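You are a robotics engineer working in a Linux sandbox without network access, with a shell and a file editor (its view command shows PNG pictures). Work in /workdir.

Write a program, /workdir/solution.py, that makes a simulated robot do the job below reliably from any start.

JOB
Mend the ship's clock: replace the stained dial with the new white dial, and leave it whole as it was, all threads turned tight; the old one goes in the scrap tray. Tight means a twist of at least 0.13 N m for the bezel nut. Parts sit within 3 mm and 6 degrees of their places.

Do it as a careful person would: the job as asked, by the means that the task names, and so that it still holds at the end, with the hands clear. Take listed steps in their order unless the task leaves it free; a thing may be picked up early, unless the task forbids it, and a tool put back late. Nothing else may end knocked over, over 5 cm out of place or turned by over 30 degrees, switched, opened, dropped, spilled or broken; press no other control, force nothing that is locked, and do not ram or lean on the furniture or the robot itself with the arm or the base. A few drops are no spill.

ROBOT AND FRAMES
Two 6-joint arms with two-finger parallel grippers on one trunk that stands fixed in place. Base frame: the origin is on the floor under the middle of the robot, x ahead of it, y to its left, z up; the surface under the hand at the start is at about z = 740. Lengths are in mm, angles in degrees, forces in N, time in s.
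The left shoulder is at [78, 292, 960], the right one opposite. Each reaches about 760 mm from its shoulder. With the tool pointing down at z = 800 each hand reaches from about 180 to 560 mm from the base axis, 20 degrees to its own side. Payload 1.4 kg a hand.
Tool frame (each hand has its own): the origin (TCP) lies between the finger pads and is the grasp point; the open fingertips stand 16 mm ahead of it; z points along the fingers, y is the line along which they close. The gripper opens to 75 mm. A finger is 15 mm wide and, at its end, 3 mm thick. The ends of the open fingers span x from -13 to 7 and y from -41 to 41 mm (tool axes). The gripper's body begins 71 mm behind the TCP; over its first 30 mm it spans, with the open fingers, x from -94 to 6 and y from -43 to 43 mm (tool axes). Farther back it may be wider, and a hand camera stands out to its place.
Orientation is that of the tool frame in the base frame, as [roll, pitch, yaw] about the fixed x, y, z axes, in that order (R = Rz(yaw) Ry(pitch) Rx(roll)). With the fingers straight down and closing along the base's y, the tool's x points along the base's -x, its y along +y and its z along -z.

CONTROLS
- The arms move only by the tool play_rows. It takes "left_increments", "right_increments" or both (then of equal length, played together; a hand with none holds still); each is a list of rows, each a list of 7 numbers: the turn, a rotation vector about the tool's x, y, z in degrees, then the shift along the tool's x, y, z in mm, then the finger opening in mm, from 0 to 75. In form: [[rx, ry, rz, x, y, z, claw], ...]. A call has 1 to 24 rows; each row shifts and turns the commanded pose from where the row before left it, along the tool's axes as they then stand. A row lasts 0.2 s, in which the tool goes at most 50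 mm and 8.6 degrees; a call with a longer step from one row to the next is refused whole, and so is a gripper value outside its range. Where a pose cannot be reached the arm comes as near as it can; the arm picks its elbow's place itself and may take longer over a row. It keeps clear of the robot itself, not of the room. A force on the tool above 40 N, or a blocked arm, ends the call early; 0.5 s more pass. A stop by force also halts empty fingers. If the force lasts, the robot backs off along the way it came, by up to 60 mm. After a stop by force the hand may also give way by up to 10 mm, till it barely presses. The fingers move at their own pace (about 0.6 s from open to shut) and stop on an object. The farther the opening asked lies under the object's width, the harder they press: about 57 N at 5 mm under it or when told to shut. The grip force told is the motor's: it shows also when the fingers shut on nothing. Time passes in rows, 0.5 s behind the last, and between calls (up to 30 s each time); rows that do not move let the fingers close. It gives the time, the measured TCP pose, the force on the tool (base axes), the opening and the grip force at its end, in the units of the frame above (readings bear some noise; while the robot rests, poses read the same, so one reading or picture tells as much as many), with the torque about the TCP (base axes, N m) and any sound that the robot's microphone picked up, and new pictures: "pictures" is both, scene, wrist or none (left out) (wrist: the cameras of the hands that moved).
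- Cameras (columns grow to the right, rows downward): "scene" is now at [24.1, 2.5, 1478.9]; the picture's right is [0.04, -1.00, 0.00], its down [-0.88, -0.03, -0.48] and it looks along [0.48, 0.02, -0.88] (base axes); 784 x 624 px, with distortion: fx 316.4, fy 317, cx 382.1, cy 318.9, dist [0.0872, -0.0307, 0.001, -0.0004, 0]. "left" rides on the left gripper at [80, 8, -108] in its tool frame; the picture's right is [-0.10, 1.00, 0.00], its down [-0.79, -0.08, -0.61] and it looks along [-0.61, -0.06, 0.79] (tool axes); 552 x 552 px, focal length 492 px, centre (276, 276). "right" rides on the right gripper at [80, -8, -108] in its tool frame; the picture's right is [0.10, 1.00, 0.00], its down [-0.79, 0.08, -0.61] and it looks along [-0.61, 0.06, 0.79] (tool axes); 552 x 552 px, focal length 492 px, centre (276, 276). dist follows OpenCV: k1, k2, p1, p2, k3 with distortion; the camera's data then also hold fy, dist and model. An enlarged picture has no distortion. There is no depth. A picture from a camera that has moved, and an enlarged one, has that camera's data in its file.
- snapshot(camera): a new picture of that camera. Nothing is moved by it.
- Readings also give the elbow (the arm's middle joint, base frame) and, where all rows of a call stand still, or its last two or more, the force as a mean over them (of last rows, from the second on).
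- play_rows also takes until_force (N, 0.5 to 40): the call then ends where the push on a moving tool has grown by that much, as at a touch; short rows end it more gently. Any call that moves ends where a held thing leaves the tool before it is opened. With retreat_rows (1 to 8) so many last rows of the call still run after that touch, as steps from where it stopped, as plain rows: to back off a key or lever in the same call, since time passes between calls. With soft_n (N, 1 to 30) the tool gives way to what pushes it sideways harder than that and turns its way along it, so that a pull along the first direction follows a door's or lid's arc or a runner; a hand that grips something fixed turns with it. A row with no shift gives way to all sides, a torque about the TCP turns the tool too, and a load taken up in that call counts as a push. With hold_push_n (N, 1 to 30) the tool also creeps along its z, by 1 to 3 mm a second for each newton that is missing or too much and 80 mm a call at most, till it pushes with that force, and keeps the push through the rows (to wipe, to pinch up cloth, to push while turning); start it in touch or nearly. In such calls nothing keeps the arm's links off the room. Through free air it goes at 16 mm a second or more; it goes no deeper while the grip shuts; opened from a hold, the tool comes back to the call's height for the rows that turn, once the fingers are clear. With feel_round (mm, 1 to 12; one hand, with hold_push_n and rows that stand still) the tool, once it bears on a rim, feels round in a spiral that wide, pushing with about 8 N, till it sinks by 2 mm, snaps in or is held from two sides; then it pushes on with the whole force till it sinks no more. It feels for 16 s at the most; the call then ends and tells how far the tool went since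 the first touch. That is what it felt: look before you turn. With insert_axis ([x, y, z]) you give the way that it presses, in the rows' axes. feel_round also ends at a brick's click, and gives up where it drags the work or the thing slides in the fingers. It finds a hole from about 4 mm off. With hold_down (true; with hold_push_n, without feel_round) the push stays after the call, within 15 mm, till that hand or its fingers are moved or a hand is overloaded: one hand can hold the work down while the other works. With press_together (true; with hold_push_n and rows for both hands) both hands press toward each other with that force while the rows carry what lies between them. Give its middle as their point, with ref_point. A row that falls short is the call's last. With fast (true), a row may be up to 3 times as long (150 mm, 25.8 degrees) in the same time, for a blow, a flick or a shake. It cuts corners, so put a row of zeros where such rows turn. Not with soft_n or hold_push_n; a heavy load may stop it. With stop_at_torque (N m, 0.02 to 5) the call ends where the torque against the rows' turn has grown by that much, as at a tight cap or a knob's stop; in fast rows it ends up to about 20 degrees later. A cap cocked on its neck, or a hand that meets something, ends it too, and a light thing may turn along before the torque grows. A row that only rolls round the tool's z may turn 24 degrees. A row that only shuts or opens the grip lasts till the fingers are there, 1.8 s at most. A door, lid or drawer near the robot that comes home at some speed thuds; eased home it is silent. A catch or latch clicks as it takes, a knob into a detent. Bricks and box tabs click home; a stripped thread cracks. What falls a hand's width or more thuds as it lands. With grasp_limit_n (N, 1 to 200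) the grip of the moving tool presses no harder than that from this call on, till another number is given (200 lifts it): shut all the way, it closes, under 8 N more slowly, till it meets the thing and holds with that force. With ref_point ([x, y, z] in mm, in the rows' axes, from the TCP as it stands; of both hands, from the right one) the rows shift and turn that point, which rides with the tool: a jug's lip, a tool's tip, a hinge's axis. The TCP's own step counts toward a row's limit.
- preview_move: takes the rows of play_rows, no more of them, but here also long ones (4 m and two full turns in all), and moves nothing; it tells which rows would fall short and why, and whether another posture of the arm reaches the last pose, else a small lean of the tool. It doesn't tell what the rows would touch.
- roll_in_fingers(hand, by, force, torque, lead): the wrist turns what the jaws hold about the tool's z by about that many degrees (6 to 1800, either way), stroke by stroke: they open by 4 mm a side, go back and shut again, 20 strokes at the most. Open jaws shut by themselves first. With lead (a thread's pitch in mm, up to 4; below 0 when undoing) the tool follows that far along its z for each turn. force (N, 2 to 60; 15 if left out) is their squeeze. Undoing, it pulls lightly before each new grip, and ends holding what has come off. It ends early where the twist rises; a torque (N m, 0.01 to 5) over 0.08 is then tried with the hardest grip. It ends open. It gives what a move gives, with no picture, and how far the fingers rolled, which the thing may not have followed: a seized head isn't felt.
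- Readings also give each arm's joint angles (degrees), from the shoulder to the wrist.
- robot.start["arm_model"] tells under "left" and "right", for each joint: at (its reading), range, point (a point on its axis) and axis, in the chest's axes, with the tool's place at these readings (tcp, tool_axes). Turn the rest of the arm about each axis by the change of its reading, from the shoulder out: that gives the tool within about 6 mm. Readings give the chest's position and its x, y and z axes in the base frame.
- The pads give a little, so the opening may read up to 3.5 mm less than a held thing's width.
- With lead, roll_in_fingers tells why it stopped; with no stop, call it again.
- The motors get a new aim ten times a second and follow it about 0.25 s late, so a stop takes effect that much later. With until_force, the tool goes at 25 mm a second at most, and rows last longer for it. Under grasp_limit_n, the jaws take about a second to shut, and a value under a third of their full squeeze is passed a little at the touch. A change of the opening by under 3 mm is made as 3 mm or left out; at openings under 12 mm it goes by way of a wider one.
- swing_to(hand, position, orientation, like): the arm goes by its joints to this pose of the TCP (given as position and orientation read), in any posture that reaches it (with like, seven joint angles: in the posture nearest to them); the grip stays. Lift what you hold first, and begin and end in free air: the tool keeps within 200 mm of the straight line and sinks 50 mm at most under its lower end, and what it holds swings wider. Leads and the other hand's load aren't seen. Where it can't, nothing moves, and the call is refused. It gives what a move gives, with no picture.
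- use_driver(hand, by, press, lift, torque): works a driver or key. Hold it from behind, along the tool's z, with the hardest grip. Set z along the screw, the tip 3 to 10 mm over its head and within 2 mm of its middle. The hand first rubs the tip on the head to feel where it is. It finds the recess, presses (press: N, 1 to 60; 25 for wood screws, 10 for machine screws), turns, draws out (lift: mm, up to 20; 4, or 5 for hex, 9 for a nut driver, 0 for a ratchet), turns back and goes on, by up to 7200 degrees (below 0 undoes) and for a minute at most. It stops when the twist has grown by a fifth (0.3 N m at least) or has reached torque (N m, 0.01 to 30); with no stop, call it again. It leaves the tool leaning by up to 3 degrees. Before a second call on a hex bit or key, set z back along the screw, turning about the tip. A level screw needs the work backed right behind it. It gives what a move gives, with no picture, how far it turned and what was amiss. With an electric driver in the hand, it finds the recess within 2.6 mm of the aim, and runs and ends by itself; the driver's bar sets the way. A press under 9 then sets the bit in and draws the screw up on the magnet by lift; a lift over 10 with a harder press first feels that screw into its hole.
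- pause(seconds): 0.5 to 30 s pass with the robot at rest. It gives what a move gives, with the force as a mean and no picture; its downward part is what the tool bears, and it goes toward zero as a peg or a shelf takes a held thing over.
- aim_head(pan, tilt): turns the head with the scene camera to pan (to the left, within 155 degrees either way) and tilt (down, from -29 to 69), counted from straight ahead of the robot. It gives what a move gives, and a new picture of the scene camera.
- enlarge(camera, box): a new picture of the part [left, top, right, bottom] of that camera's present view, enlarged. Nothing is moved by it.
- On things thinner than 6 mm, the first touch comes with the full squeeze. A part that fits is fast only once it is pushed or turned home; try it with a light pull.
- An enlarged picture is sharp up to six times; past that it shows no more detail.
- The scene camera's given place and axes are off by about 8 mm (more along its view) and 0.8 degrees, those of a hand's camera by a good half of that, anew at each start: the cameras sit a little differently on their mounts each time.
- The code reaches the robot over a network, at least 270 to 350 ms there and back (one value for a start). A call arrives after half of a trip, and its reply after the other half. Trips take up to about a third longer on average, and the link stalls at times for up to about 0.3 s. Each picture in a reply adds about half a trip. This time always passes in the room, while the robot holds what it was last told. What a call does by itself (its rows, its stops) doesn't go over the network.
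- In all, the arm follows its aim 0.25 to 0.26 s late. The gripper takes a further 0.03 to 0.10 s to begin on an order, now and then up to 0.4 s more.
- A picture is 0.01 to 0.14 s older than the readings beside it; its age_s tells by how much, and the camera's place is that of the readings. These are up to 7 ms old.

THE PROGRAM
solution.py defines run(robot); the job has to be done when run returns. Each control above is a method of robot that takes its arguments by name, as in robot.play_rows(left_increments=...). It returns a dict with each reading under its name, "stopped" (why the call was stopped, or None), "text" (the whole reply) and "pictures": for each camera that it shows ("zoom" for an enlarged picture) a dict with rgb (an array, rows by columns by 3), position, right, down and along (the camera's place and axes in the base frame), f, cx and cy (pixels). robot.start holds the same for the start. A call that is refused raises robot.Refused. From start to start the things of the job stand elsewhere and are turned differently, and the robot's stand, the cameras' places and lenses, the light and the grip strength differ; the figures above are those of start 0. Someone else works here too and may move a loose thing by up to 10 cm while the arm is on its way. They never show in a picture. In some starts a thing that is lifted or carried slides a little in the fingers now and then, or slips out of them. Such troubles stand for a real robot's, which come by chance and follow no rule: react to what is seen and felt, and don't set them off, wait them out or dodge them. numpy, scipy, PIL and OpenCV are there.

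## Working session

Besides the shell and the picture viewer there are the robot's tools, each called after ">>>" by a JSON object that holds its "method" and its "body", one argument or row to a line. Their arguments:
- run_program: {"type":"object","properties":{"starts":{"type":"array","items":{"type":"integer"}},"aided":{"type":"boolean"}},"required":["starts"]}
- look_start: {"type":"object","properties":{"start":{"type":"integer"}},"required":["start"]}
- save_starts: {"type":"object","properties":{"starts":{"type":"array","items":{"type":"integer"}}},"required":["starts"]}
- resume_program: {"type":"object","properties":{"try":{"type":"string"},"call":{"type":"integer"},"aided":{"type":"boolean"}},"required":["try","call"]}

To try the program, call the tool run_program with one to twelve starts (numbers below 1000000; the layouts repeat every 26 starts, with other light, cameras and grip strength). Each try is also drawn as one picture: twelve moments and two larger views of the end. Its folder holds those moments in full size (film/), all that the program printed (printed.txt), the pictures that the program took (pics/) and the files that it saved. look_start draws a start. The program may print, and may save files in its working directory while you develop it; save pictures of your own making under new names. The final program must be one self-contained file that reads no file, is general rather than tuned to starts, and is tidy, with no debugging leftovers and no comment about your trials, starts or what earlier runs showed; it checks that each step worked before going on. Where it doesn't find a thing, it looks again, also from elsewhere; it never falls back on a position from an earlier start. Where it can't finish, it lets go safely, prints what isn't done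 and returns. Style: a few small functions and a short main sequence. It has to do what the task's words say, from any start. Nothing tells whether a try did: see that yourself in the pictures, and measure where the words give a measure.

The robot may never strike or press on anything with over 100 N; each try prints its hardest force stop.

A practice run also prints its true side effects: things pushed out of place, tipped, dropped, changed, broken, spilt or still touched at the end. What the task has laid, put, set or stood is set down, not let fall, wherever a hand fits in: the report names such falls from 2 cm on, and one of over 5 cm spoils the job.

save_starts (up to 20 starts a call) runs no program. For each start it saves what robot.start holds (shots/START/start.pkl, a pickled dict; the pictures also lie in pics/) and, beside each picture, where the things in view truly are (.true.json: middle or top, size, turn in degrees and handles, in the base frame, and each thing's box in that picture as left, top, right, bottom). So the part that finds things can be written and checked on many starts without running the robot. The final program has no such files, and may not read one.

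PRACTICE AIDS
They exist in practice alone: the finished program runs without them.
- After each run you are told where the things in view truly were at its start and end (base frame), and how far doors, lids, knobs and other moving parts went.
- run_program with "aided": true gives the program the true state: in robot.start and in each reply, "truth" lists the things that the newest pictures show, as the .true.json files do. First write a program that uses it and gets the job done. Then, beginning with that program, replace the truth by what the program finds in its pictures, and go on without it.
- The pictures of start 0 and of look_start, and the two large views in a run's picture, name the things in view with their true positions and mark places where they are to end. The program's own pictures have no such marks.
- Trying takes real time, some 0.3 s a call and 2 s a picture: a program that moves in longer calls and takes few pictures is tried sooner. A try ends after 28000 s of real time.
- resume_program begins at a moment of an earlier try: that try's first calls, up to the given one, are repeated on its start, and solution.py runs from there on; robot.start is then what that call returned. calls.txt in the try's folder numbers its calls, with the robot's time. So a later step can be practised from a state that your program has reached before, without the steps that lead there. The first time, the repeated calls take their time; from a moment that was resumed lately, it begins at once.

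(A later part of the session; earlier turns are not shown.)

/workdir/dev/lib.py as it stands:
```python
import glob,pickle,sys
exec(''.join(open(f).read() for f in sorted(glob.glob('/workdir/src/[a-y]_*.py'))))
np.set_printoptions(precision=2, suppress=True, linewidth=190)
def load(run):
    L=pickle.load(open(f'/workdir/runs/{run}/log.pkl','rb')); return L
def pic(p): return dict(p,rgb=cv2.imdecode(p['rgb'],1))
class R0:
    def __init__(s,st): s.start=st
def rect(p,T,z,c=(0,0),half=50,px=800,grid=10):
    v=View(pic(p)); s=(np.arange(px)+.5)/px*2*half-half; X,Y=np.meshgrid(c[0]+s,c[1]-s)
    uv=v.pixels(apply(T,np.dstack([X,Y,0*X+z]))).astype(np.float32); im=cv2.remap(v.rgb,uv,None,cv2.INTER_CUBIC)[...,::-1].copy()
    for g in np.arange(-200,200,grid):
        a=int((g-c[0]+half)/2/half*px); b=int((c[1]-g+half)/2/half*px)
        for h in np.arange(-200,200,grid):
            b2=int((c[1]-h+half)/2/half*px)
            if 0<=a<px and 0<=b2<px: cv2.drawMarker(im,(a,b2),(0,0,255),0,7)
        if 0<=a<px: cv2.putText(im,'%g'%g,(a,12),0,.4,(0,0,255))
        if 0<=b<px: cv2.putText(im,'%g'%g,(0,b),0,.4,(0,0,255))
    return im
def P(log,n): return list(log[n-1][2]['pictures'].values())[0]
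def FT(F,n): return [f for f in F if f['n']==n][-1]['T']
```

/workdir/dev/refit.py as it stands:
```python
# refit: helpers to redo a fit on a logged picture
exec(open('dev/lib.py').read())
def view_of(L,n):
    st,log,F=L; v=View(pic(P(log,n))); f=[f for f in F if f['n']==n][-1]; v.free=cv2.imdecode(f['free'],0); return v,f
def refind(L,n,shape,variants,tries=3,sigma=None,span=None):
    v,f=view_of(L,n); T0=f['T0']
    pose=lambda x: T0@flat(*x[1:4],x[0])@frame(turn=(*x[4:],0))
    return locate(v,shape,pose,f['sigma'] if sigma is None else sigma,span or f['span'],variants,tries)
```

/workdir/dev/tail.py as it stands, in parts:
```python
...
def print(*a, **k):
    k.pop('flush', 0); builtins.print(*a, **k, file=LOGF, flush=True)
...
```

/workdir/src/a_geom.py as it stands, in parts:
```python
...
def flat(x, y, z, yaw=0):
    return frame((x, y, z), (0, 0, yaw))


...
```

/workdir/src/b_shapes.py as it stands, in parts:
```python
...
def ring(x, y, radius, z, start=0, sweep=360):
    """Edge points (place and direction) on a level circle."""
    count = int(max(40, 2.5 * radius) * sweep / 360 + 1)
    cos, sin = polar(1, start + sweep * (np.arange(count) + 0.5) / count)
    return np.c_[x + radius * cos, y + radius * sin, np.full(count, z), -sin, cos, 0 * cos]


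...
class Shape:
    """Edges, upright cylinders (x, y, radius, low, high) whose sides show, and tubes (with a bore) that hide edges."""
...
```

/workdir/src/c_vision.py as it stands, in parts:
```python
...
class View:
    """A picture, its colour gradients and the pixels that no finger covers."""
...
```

View /workdir/tmp/a.png

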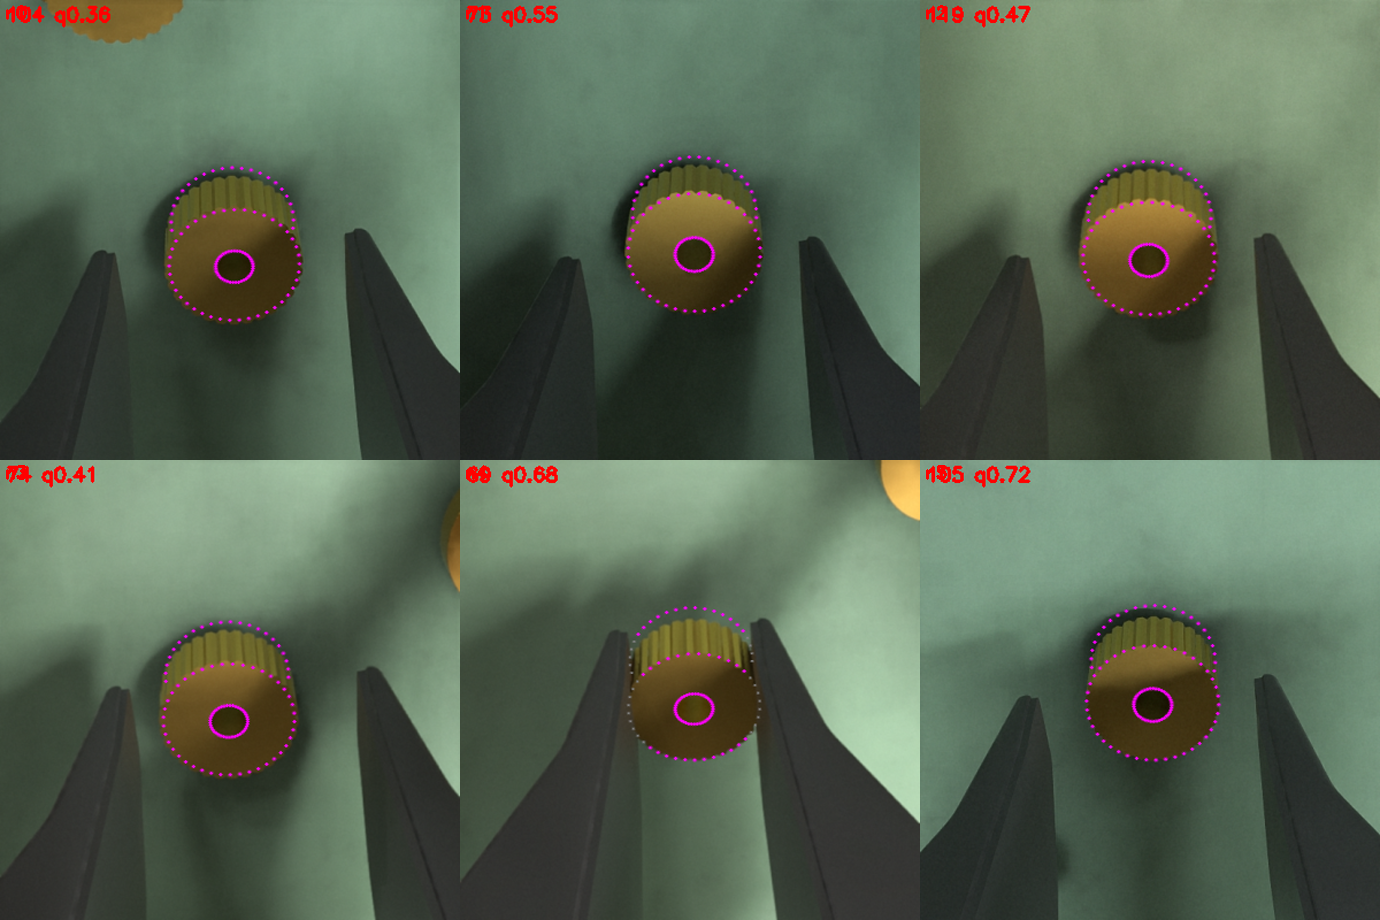

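```bash
cd /workdir && cat > tmp/r1.py <<'E'
exec(open('dev/refit.py').read())
cases=[('017_start0',104),('017_start11',73),('017_start22',119),('017_start3',74),('017_start3',69),('017_start8',105),('017_start23',119),('017_start22',112),('017_start0',99)]
Ls={r:load(r) for r,_ in cases}
for R in (9.6,9.75,9.9,10.0):
  for z0 in (2.5,3,3.5,4):
    sh=Shape([ring(0,0,R,13),ring(0,0,R,z0),ring(0,0,2.8,13)],[],[(0,0,R-.05,z0,13,0)])
    res=[refind(Ls[r],n,sh,[(0,0,0,z) for z in (0,-4,4)]) for r,n in cases]
    print(R,z0,np.array([q for q,x in res]),np.array([x[3] for q,x in res]))
E
python tmp/r1.py; python ov.py 017_start8 3 600 r133 r136 r139 r158 r161 r164
```

```text
9.6 2.5 [0.43 0.51 0.55 0.49 0.69 0.59 0.5  0.7  0.72] [ 0.92  1.32  1.57  1.76 -0.03 -0.18  1.08 -0.1  -0.01]
9.6 3 [0.38 0.44 0.48 0.39 0.8  0.66 0.47 0.79 0.79] [ 1.17  1.14  1.36  0.63 -0.04 -0.19  1.25 -0.11  0.  ]
9.6 3.5 [0.35 0.39 0.43 0.37 0.77 0.64 0.43 0.85 0.83] [ 0.64  0.98  0.59  0.34  0.   -0.12  1.2  -0.09  0.05]
9.6 4 [0.37 0.41 0.44 0.38 0.7  0.85 0.43 0.8  0.74] [ 0.45  0.72  0.66  0.41 -0.01  1.76  1.07 -0.1   0.04]
9.75 2.5 [0.38 0.56 0.54 0.48 0.68 0.74 0.55 0.67 0.66] [ 0.38  1.41  0.97  1.1  -0.07  0.5   1.47 -0.14 -0.04]
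9.75 3 [0.37 0.55 0.49 0.43 0.71 0.76 0.6  0.69 0.72] [ 1.07  1.67  1.33  1.41 -0.12  0.06  1.75 -0.17 -0.06]
9.75 3.5 [0.32 0.54 0.43 0.35 0.81 0.83 0.55 0.81 0.79] [ 0.63  2.17  1.58  0.97 -0.03  0.44  1.71 -0.24 -0.1 ]
9.75 4 [0.29 0.47 0.4  0.35 0.72 0.87 0.48 0.85 0.81] [ 0.53  1.36  0.87  0.71 -0.04  1.1   1.46 -0.09 -0.03]
9.9 2.5 [0.5  0.61 0.57 0.56 0.59 0.69 0.58 0.65 0.65] [ 1.7   2.23  2.73  1.66 -0.04 -0.48  1.37 -0.12 -0.07]
9.9 3 [0.63 0.67 0.63 0.61 0.6  0.73 0.68 0.65 0.66] [ 2.67  2.07  2.7   2.36 -0.04 -0.49  1.52 -0.12 -0.06]
9.9 3.5 [0.65 0.69 0.58 0.57 0.69 0.82 0.71 0.66 0.69] [ 3.17  2.63  2.88  2.85 -0.09 -0.72  1.98 -0.15 -0.08]
9.9 4 [0.53 0.62 0.56 0.49 0.75 0.86 0.69 0.78 0.8 ] [ 2.69  2.61  3.07  2.35 -0.02 -0.35  2.19 -0.15 -0.06]
10.0 2.5 [0.53 0.67 0.63 0.6  0.54 0.68 0.73 0.57 0.58] [ 1.96  2.14  2.23  1.53 -0.04 -1.25  1.76 -0.13 -0.05]
10.0 3 [0.62 0.73 0.67 0.66 0.54 0.72 0.76 0.56 0.59] [ 2.31  1.38  2.21  2.27 -0.04 -1.11  1.3  -0.13 -0.05]
10.0 3.5 [0.75 0.76 0.75 0.7  0.62 0.81 0.81 0.58 0.59] [ 3.01  2.44  2.91  2.8  -0.08 -1.51  1.72 -0.13 -0.06]
10.0 4 [0.75 0.76 0.66 0.68 0.69 0.83 0.81 0.69 0.68] [ 3.39  2.64  3.04  3.26 -0.01 -1.18  1.98 -0.16 -0.1 ]
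```

View /workdir/tmp/a.png

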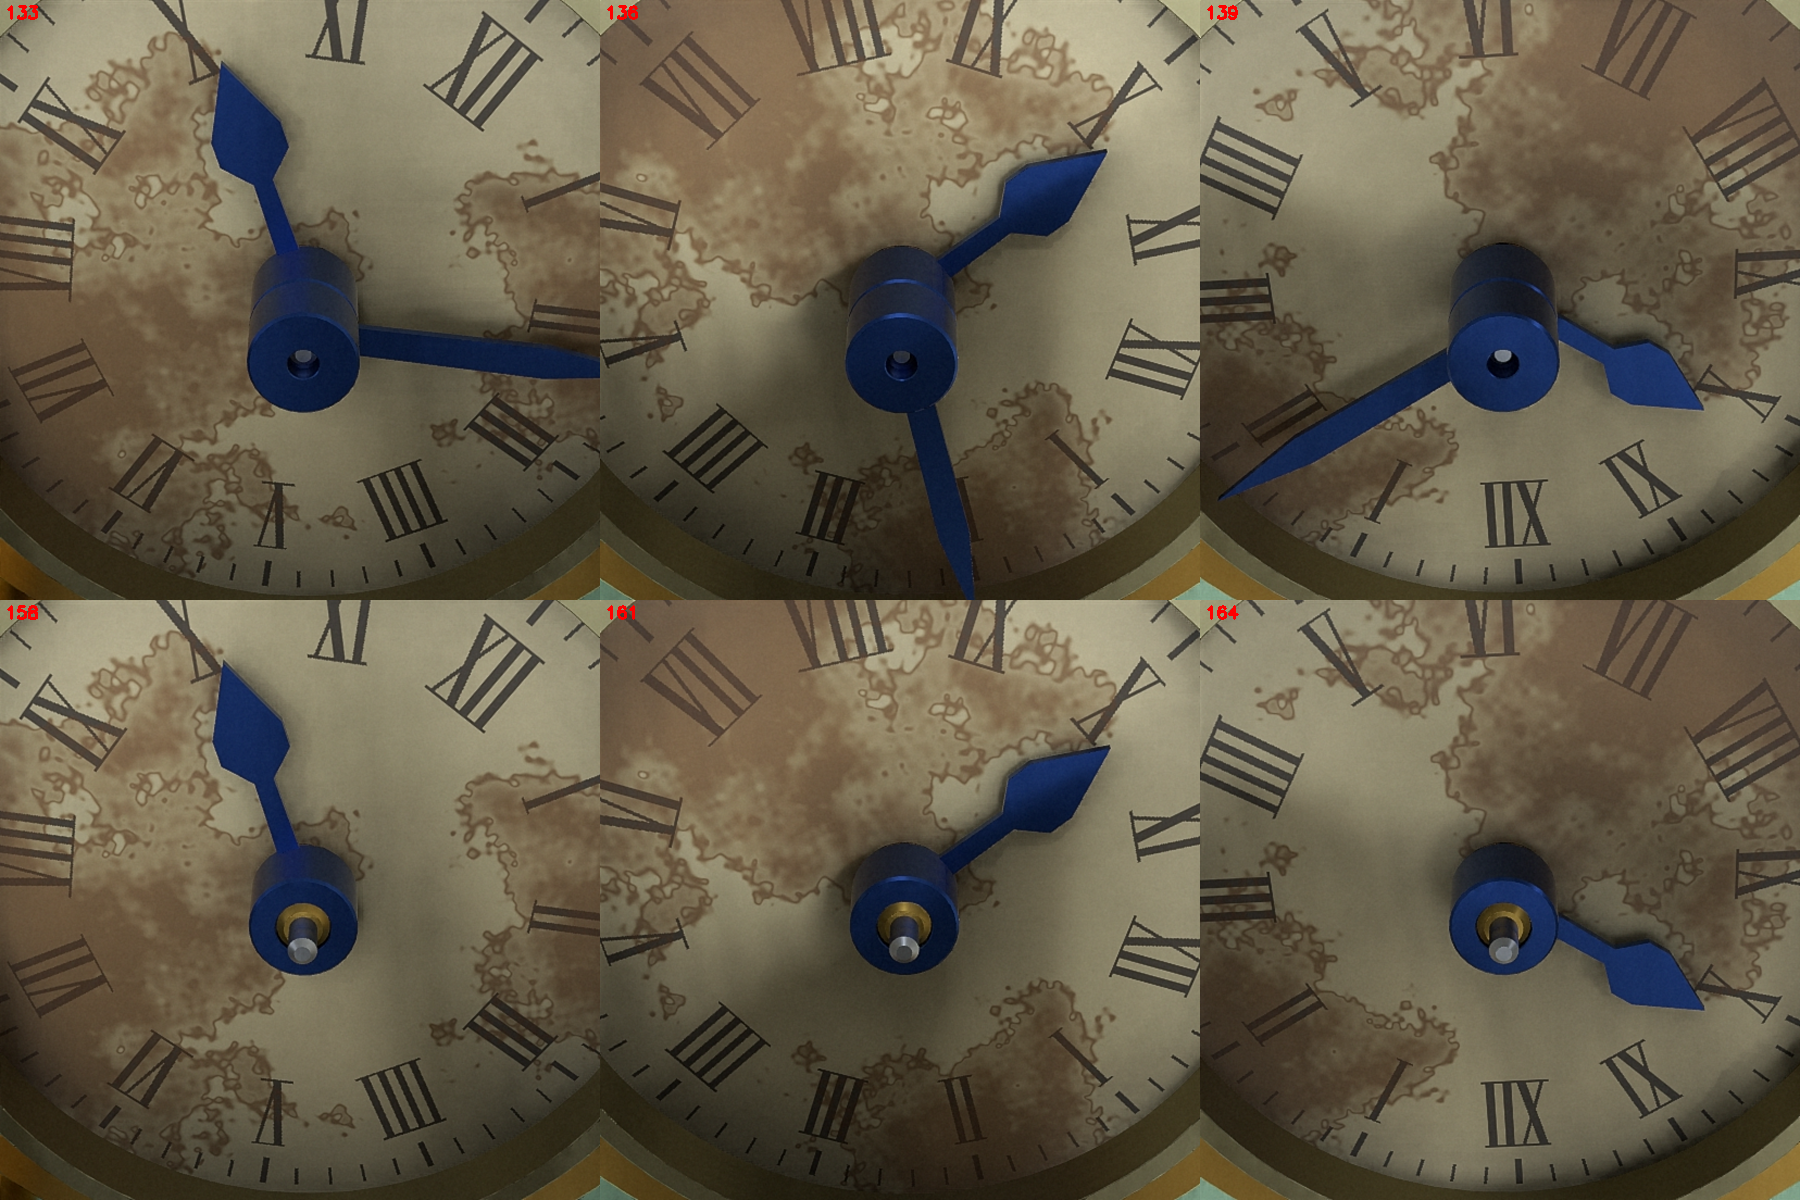

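```bash
cd /workdir && cat > tmp/r1.py <<'E'
exec(open('dev/refit.py').read())
cases=[('017_start0',104),('017_start11',73),('017_start22',119),('017_start3',74),('017_start3',69),('017_start8',105),('017_start8',75),('017_start8',44),('017_start23',119),('017_start22',112),('017_start0',99)]
Ls={r:load(r) for r,_ in cases}
for R in (9.5,9.65,9.8):
  for z0 in (3.5,4):
    sh=Shape([ring(0,0,R,13),ring(0,0,R,z0),ring(0,0,2.75,13)],[],[(0,0,R-.05,z0,13,0)])
    res=[refind(Ls[r],n,sh,[(0,0,0,z) for z in (0,-4,4,8,12)],5,sigma=[60,8,8,10,.5,.5]) for r,n in cases]
    print(R,z0,np.array([q for q,x in res]),np.array([x[3] for q,x in res]))
for r,n in cases[:4]+cases[5:6]:
    st,log,F=Ls[r]
    for k in range(n-6,n): 
        x=log[k-1][2]; h='left' if 'left_increments' in log[n-2][1] else 'right'; print(r,k,log[k-1][0],x.get(h+'_position'),x.get(h+'_orientation'),x.get(h+'_force'),x.get(h+'_width'))
E
python tmp/r1.py; grep -n "spy\|begun" runs/017_start{0,3,11}/log.txt | cut -c1-250
```

```text
9.5 3.5 [0.68 0.65 0.61 0.63 0.83 0.73 0.75 0.71 0.64 0.83 0.79] [9.11 7.62 7.87 8.41 1.39 2.45 5.03 3.76 5.83 0.66 1.85]
9.5 4 [0.72 0.75 0.66 0.68 0.74 0.83 0.83 0.81 0.75 0.83 0.84] [ 9.76  8.55  8.62 10.36  1.63  4.55  6.42  5.62  6.96  1.11  2.06]
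9.65 3.5 [0.76 0.73 0.71 0.69 0.81 0.84 0.78 0.78 0.71 0.85 0.81] [8.09 6.58 7.17 7.14 0.96 1.97 3.76 3.21 5.2  0.06 0.69]
9.65 4 [0.83 0.8  0.72 0.85 0.74 0.83 0.88 0.84 0.8  0.81 0.85] [8.95 7.8  7.6  8.99 0.97 2.85 5.09 4.04 6.04 0.55 1.34]
9.8 3.5 [0.79 0.79 0.8  0.82 0.77 0.83 0.83 0.77 0.82 0.82 0.78] [ 7.76  6.39  6.38  6.96  0.05  0.71  2.86  2.59  4.45 -0.96 -0.6 ]
9.8 4 [0.83 0.84 0.85 0.85 0.77 0.82 0.83 0.82 0.88 0.84 0.8 ] [ 8.3   6.58  7.06  7.31  0.23  1.25  3.74  3.06  4.93 -0.31  0.68]
017_start0 98 play_rows [333.1, -35.5, 788.6] [178.8, -2.8, 127.7] [1.0, -1.1, 0.6] 18.0
017_start0 99 enlarge None None None None
017_start0 100 play_rows [331.9, -33.4, 768.1] [178.7, -3.0, 127.4] [0.6, 0.2, 0.3] 18.0
017_start0 101 play_rows [332.7, -33.3, 767.3] [178.8, -2.8, 127.5] [-0.2, 0.1, 5.0] 18.0
017_start0 102 play_rows [331.4, -31.3, 765.9] [178.8, -2.8, 127.5] [-0.3, -0.4, 0.1] 30.0
017_start0 103 play_rows [329.8, -29.5, 783.0] [178.8, -3.1, 127.5] [1.7, -1.3, -1.0] 30.0
017_start11 67 play_rows [244.2, -29.3, 788.2] [-179.3, -3.8, 118.5] [2.1, -4.0, -0.8] 18.5
017_start11 68 enlarge None None None None
017_start11 69 play_rows [242.2, -28.2, 766.6] [-179.2, -4.6, 117.9] [-1.0, 0.9, 0.1] 18.5
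017_start11 70 play_rows [243.6, -28.3, 764.8] [-179.2, -4.7, 118.0] [-1.9, 2.6, 4.9] 18.5
017_start11 71 play_rows [243.9, -28.6, 765.2] [-179.2, -4.7, 118.0] [-0.9, 1.7, -0.5] 29.5
017_start11 72 play_rows [244.4, -28.7, 781.4] [-179.2, -5.1, 118.0] [-0.6, -0.2, -1.4] 29.5
017_start22 113 play_rows [287.3, -40.6, 789.3] [-177.2, -2.6, 127.3] [0.5, -0.2, 0.7] 18.8
017_start22 114 enlarge None None None None
017_start22 115 play_rows [288.5, -39.7, 765.3] [-177.3, -2.9, 126.1] [-1.4, 0.8, 0.5] 18.8
017_start22 116 play_rows [288.4, -40.1, 765.0] [-177.3, -2.9, 126.2] [-0.6, 2.5, 3.8] 18.8
017_start22 117 play_rows [288.0, -39.8, 765.6] [-177.3, -3.0, 126.3] [-0.7, -1.2, 0.0] 29.8
017_start22 118 play_rows [286.4, -38.1, 782.2] [-177.3, -3.6, 126.5] [-0.7, 0.1, -0.4] 29.8
017_start3 68 play_rows [317.1, -48.3, 788.0] [178.6, -2.7, 125.6] [0.0, -0.4, 0.8] 18.5
017_start3 69 enlarge None None None None
017_start3 70 play_rows [315.5, -45.4, 765.2] [178.8, -3.0, 125.5] [-5.8, 7.0, 0.9] 18.5
017_start3 71 play_rows [315.9, -46.0, 765.0] [178.7, -2.8, 125.3] [-2.0, 2.0, 4.9] 18.5
017_start3 72 play_rows [317.5, -44.9, 765.1] [178.7, -2.8, 125.4] [-0.1, 0.2, 0.0] 30.4
017_start3 73 play_rows [317.5, -42.2, 780.5] [178.7, -3.4, 125.4] [-0.7, 0.7, 0.2] 30.4
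017_start8 99 play_rows [444.6, 237.3, 790.1] [177.5, -1.3, 169.1] [1.6, -0.2, 0.3] 18.1
017_start8 100 enlarge None None None None
017_start8 101 play_rows [442.8, 237.8, 768.3] [177.5, -1.2, 169.1] [0.1, -0.9, 0.1] 18.1
017_start8 102 play_rows [442.6, 237.5, 760.7] [177.5, -1.6, 169.1] [-2.5, 0.7, 1.9] 18.1
017_start8 103 play_rows [442.8, 237.5, 760.9] [177.4, -1.5, 169.0] [-0.8, 0.6, 0.7] 30.0
017_start8 104 play_rows [440.6, 237.7, 776.9] [177.5, -2.1, 169.0] [0.6, -0.8, -1.0] 30.0
runs/017_start0/log.txt:8:[13 27s 74r] begun [ 379.36   76.66  740.     -0.     -0.   -107.46] [array([ 0.2 , -1.13,  1.15, -2.59, -0.95,  0.97]), array([-1.65,  1.82, -2.59,  2.96, -0.78, -0.48])]
runs/017_start0/log.txt:44:[43 124s 470r] spy bezel nut tip [294.74 -10.59  22.  ] head -53.0 z [ 0.38 -0.45] aim-read [ 1.35 -0.71  2.37] F [-0.3, 0.2, -0.7] T [0.0, 0.01, 0.02] w 30.4 0.1
runs/017_start0/log.txt:81:[73 218s 815r] spy bezel nut tip [314.57 184.46  22.8 ] head 20.5 z [-1.38  0.62] aim-read [ 1.49 -0.83  1.59] F [-1.0, 0.6, 0.1] T [0.01, 0.03, 0.04] w 30.4 0.1
runs/017_start0/log.txt:132:    self.spy(arm, part, 8)
runs/017_start0/log.txt:136:  File "solution.py", line 695, in spy
runs/017_start3/log.txt:8:[13 28s 69r] begun [392.11  39.57 740.     0.     0.   -42.54] [array([ 0.54, -0.88,  1.04, -2.59, -0.12,  0.54]), array([-0.5 ,  3.51, -5.3 ,  4.73,  2.85, -2.79])]
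runs/017_start3/log.txt:44:[43 126s 476r] spy bezel nut tip [324.64 146.21  15.8 ] head 54.1 z [3.78 5.61] aim-read [ 0.39 -2.19  3.61] F [-0.5, -0.3, -1.0] T [-0.03, -0.01, 0.07] w 30.0 0.1
runs/017_start3/log.txt:95:    self.spy(arm, part, 8)
runs/017_start3/log.txt:99:  File "solution.py", line 695, in spy
runs/017_start11/log.txt:8:[13 27s 74r] begun [322.25  52.88 740.     0.     0.   -64.49] [array([ 1.05, -0.72,  0.32, -2.69,  1.06,  1.04]), array([-2.33,  2.33, -2.5 ,  2.61, -1.4 , -2.54])]
runs/017_start11/log.txt:44:[43 124s 466r] spy bezel nut tip [295.24 -67.39  21.06] head -57.6 z [0.15 0.7 ] aim-read [0.9  0.11 5.  ] F [0.6, 0.3, -0.4] T [-0.02, -0.03, -0.02] w 29.5 0.1
runs/017_start11/log.txt:95:    self.spy(arm, part, 8)
runs/017_start11/log.txt:99:  File "solution.py", line 695, in spy
```

```bash
cd /workdir && cat > tmp/r1.py <<'E'
exec(open('dev/refit.py').read())
st,log,F=load('017_start8')
for k in (146,147,171,172,174):
    x=log[k-1][2]; print(k,len(log[k-1][1]['left_increments']),x['text'][:600].replace('\n',' | '))
print([ (t['name'],t['centre'],t['tilt']) for t in log[172][2]['truth'] if 'centre' in t]); print([ (t['name'],t['centre'],t['tilt']) for t in log[174][2]['truth'] if 'centre' in t])
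print([t for t in st['truth'] if 'hand' in t['name'] or 'case' in t['name']])
E
python tmp/r1.py; ls runs/017_start8; python ov.py 017_start8 3 500 168 173 175 148 150 155
```

```text
146 2 time_s: 396.4 | left_position: [369.0, 96.2, 813.1] | left_orientation: [177.8, -1.7, 151.8] | left_force: [0.0, 0.1, 0.6] | left_mean force: [0.51, -0.17, 0.34] | left_wrist_torque: [-0.05, 0.01, -0.04] | left_width: 11.2 | left_grip_force: 50.9 | left_joint angles: [33.6, 41.1, 0.0, 87.7, 53.1, 92.0, 5.4] | left_elbow: [221.0, 193.1, 1159.0] | right_position: [275.6, -362.9, 994.8] | right_orientation: [177.3, -1.8, 175.8] | right_force: [0.1, 0.8, 0.0] | right_mean force: [0.1, -0.1, 0.14] | right_wrist_torque: [0.01, -0.02, 0.01] | right_width: 75.0 | right_grip_force: 0.2 | right_joint angles: [-15.7, 1.1, 0.0, 100.5, 80.
147 6 time_s: 398.6 | left_position: [370.9, 96.4, 832.4] | left_orientation: [177.8, -1.8, 152.1] | left_force: [0.4, -0.2, -0.3] | left_wrist_torque: [-0.04, -0.03, -0.03] | left_width: 11.0 | left_grip_force: 51.3 | left_joint angles: [33.5, 39.8, 0.0, 85.3, 56.9, 92.0, 5.5] | left_elbow: [217.9, 195.9, 1163.1] | right_position: [275.6, -362.9, 994.8] | right_orientation: [177.3, -1.8, 175.8] | right_force: [-0.5, 1.1, -0.1] | right_wrist_torque: [0.0, 0.01, 0.0] | right_width: 75.0 | right_grip_force: 0.0 | right_joint angles: [-15.7, 1.1, 0.0, 100.5, 80.7, 87.7, -11.4] | right_elbow: [84.0, -306.9, 1223.9] | left joints allow a
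171 2 time_s: 443.3 | left_position: [371.3, 96.3, 806.5] | left_orientation: [-179.7, -2.7, 86.5] | left_force: [-1.2, 1.0, 0.4] | left_mean force: [-1.44, 2.01, 0.54] | left_wrist_torque: [-0.07, -0.04, 0.0] | left_width: 11.6 | left_grip_force: 50.7 | left_joint angles: [39.6, 38.2, 0.0, 94.7, 48.9, 92.0, -53.9] | left_elbow: [201.1, 182.9, 1167.0] | right_position: [275.6, -362.8, 994.8] | right_orientation: [177.3, -1.8, 175.8] | right_force: [-0.6, -0.1, 0.3] | right_mean force: [0.06, 0.07, 0.09] | right_wrist_torque: [0.02, 0.03, 0.01] | right_width: 75.0 | right_grip_force: 0.1 | right_joint angles: [-15.7, 1.1, 0.0, 100.5,
172 8 time_s: 445.9 | left_position: [366.0, 98.6, 808.7] | left_orientation: [-177.5, -2.9, 86.5] | left_force: [-1.3, 1.6, -14.5] | left_wrist_torque: [0.01, -0.22, 0.02] | left_width: 11.4 | left_grip_force: 51.1 | left_joint angles: [39.4, 38.5, 0.0, 93.8, 51.5, 90.9, -54.0] | left_elbow: [201.8, 182.8, 1167.2] | right_position: [275.6, -362.8, 994.8] | right_orientation: [177.3, -1.8, 175.8] | right_force: [0.0, -0.2, 0.1] | right_wrist_torque: [0.0, 0.01, -0.01] | right_width: 75.0 | right_grip_force: 0.0 | right_joint angles: [-15.7, 1.1, 0.0, 100.5, 80.7, 87.7, -11.4] | right_elbow: [84.0, -306.9, 1223.9] | left joints allow
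174 12 time_s: 450.0 | left_position: [272.4, 192.2, 810.4] | left_orientation: [-178.9, -1.9, 107.8] | left_force: [-5.9, -1.6, 24.7] | left_wrist_torque: [-0.2, -0.24, -0.05] | left_width: 11.2 | left_grip_force: 51.2 | left_joint angles: [33.7, 15.4, 0.0, 129.4, 37.5, 90.3, -38.4] | left_elbow: [134.9, 250.1, 1214.9] | right_position: [275.6, -362.8, 994.8] | right_orientation: [177.3, -1.8, 175.8] | right_force: [-0.4, 0.2, 0.1] | right_wrist_torque: [0.01, 0.03, -0.04] | right_width: 75.0 | right_grip_force: 0.0 | right_joint angles: [-15.7, 1.1, 0.0, 100.5, 80.7, 87.7, -11.5] | right_elbow: [84.0, -306.9, 1223.9] | left joints 
[('clock case', [367.0, 98.0, 784.0], 0), ('white dial', [345.0, 285.0, 745.0], 0), ('glazed bezel', [277.0, -58.0, 756.0], 0), ('hour hand', [362.0, 106.0, 792.0], 1), ('minute hand', [464.0, 358.0, 744.0], 0), ('bezel nut', [252.0, 67.0, 746.0], 0), ('bezel nut', [473.0, 197.0, 746.0], 0), ('bezel nut', [442.0, 237.0, 746.0], 0), ('stained dial', [364.0, 96.0, 790.0], 0), ('ship clock leaflet', [655.0, 151.0, 873.0], 0), ('scrap tray', [430.0, -182.0, 748.0], 0), ('red lock knob', [288.0, 522.0, 746.0], 0), ('rest saddle', [367.0, 524.0, 759.0], 0), ('tailstock', [458.0, 519.0, 780.0], 0), ('steel clamp nut', [230.0, 522.0, 747.0], 0)]
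[('clock case', [272.0, 191.0, 789.0], 4), ('white dial', [345.0, 285.0, 746.0], 0), ('glazed bezel', [277.0, -58.0, 756.0], 0), ('hour hand', [266.0, 197.0, 798.0], 4), ('minute hand', [464.0, 358.0, 744.0], 0), ('bezel nut', [252.0, 67.0, 746.0], 0), ('bezel nut', [473.0, 197.0, 746.0], 0), ('bezel nut', [442.0, 237.0, 746.0], 0), ('stained dial', [269.0, 188.0, 795.0], 4), ('red lock knob', [288.0, 522.0, 746.0], 0), ('steel clamp nut', [230.0, 522.0, 747.0], 0), ('scrap tray', [430.0, -182.0, 748.0], 0), ('rest saddle', [367.0, 524.0, 759.0], 0), ('ship clock leaflet', [655.0, 151.0, 873.0], 0), ('tailstock', [458.0, 519.0, 780.0], 0)]
[{'name': 'clock case', 'centre': [373.0, 98.0, 783.0], 'size': [145.0, 174.0, 86.0], 'yaw': -56.0, 'tilt': 0, 'foot_top_z': [740.0, 826.0]}, {'name': 'hour hand', 'centre': [368.0, 105.0, 792.0], 'size': [30.0, 24.0, 9.0], 'yaw': -56.0, 'tilt': 0, 'foot_top_z': [787.0, 796.0]}, {'name': 'minute hand', 'centre': [382.0, 87.0, 800.0], 'size': [42.0, 28.0, 8.0], 'yaw': -56.0, 'tilt': 0, 'foot_top_z': [796.0, 804.0]}]
calls.txt
film
film.png
log.pkl
log.txt
pics
printed.txt
solution.py
```

View /workdir/tmp/a.png

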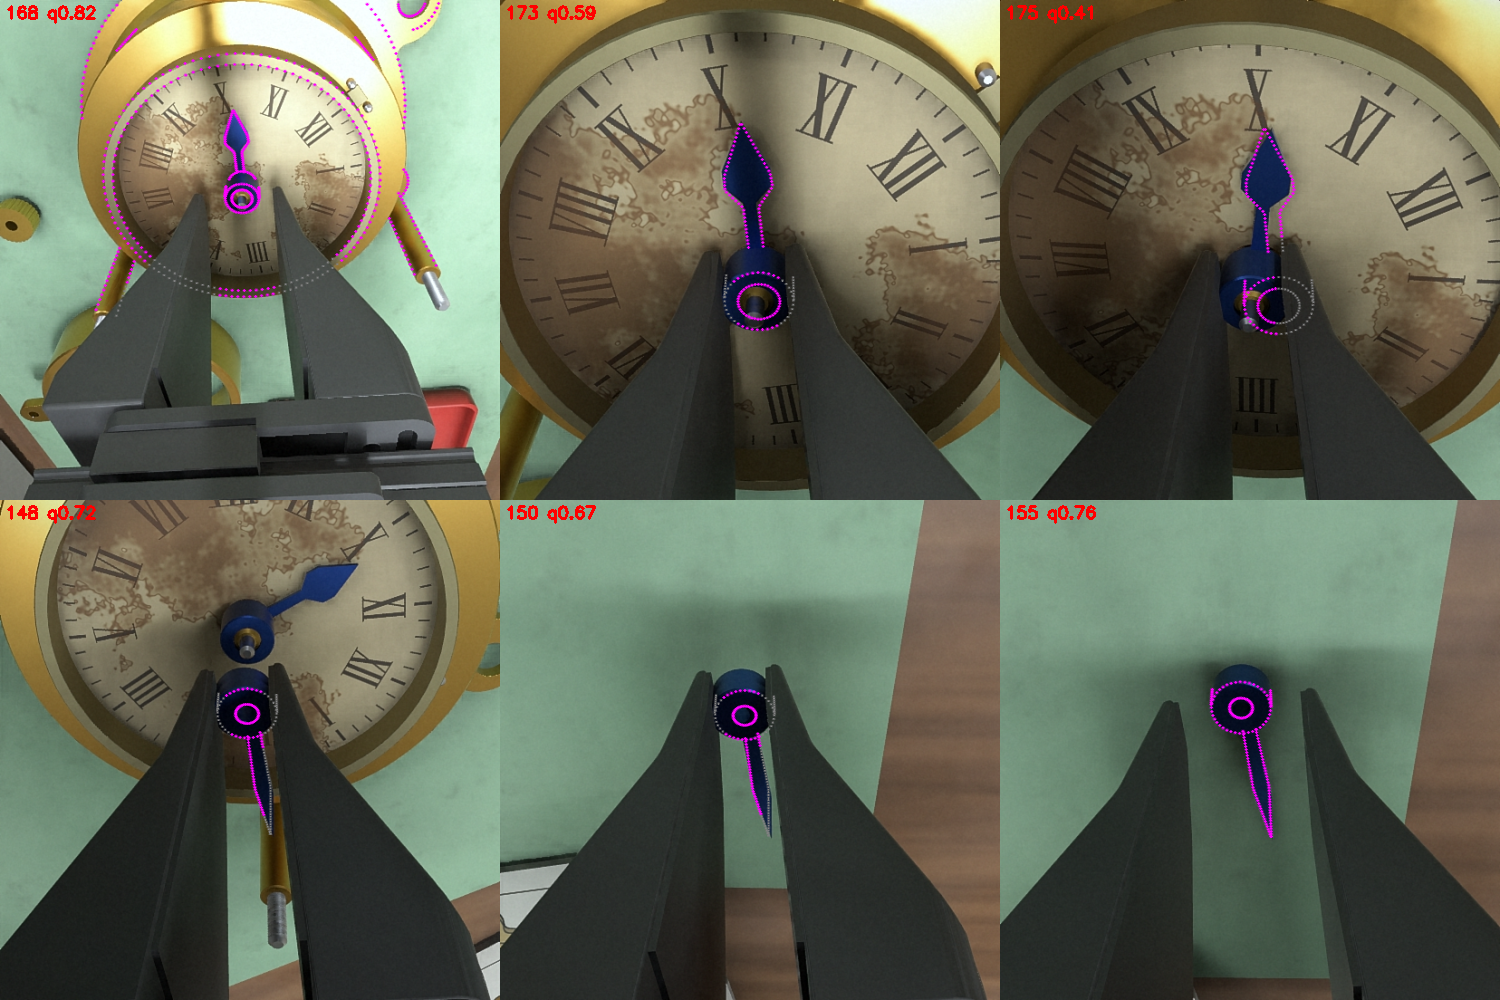

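```bash
cd /workdir && cat > tmp/r1.py <<'E'
exec(open('dev/refit.py').read())
st,log,F=load('017_start8')
def zoomT(n):
    # camera-frame pose of the clock for the zoom at call n (watch at n-1)
    a=View(pic(P(log,n-1))); b=View(pic(P(log,n))); return inv(b.camera)@a.camera@FT(F,n-1)
ims=[rect(P(log,136),zoomT(136),64,(0,0),12,600,2),rect(P(log,161),zoomT(161),56,(0,0),12,600,2),rect(P(log,161),zoomT(161),62,(0,0),12,600,2),
 rect(P(log,161),zoomT(161)@flat(0,0,0,145),48,(15,0),18,600,2),rect(P(log,139),zoomT(139)@flat(0,0,0,30),57,(22,0),22,600,4),rect(P(log,168),FT(F,168),45.5,(0,48),16,600,2)]
cv2.imwrite('tmp/a.png',np.vstack([np.hstack(ims[:3]),np.hstack(ims[3:])]))
E
python tmp/r1.py
```

```text
(no output)
```

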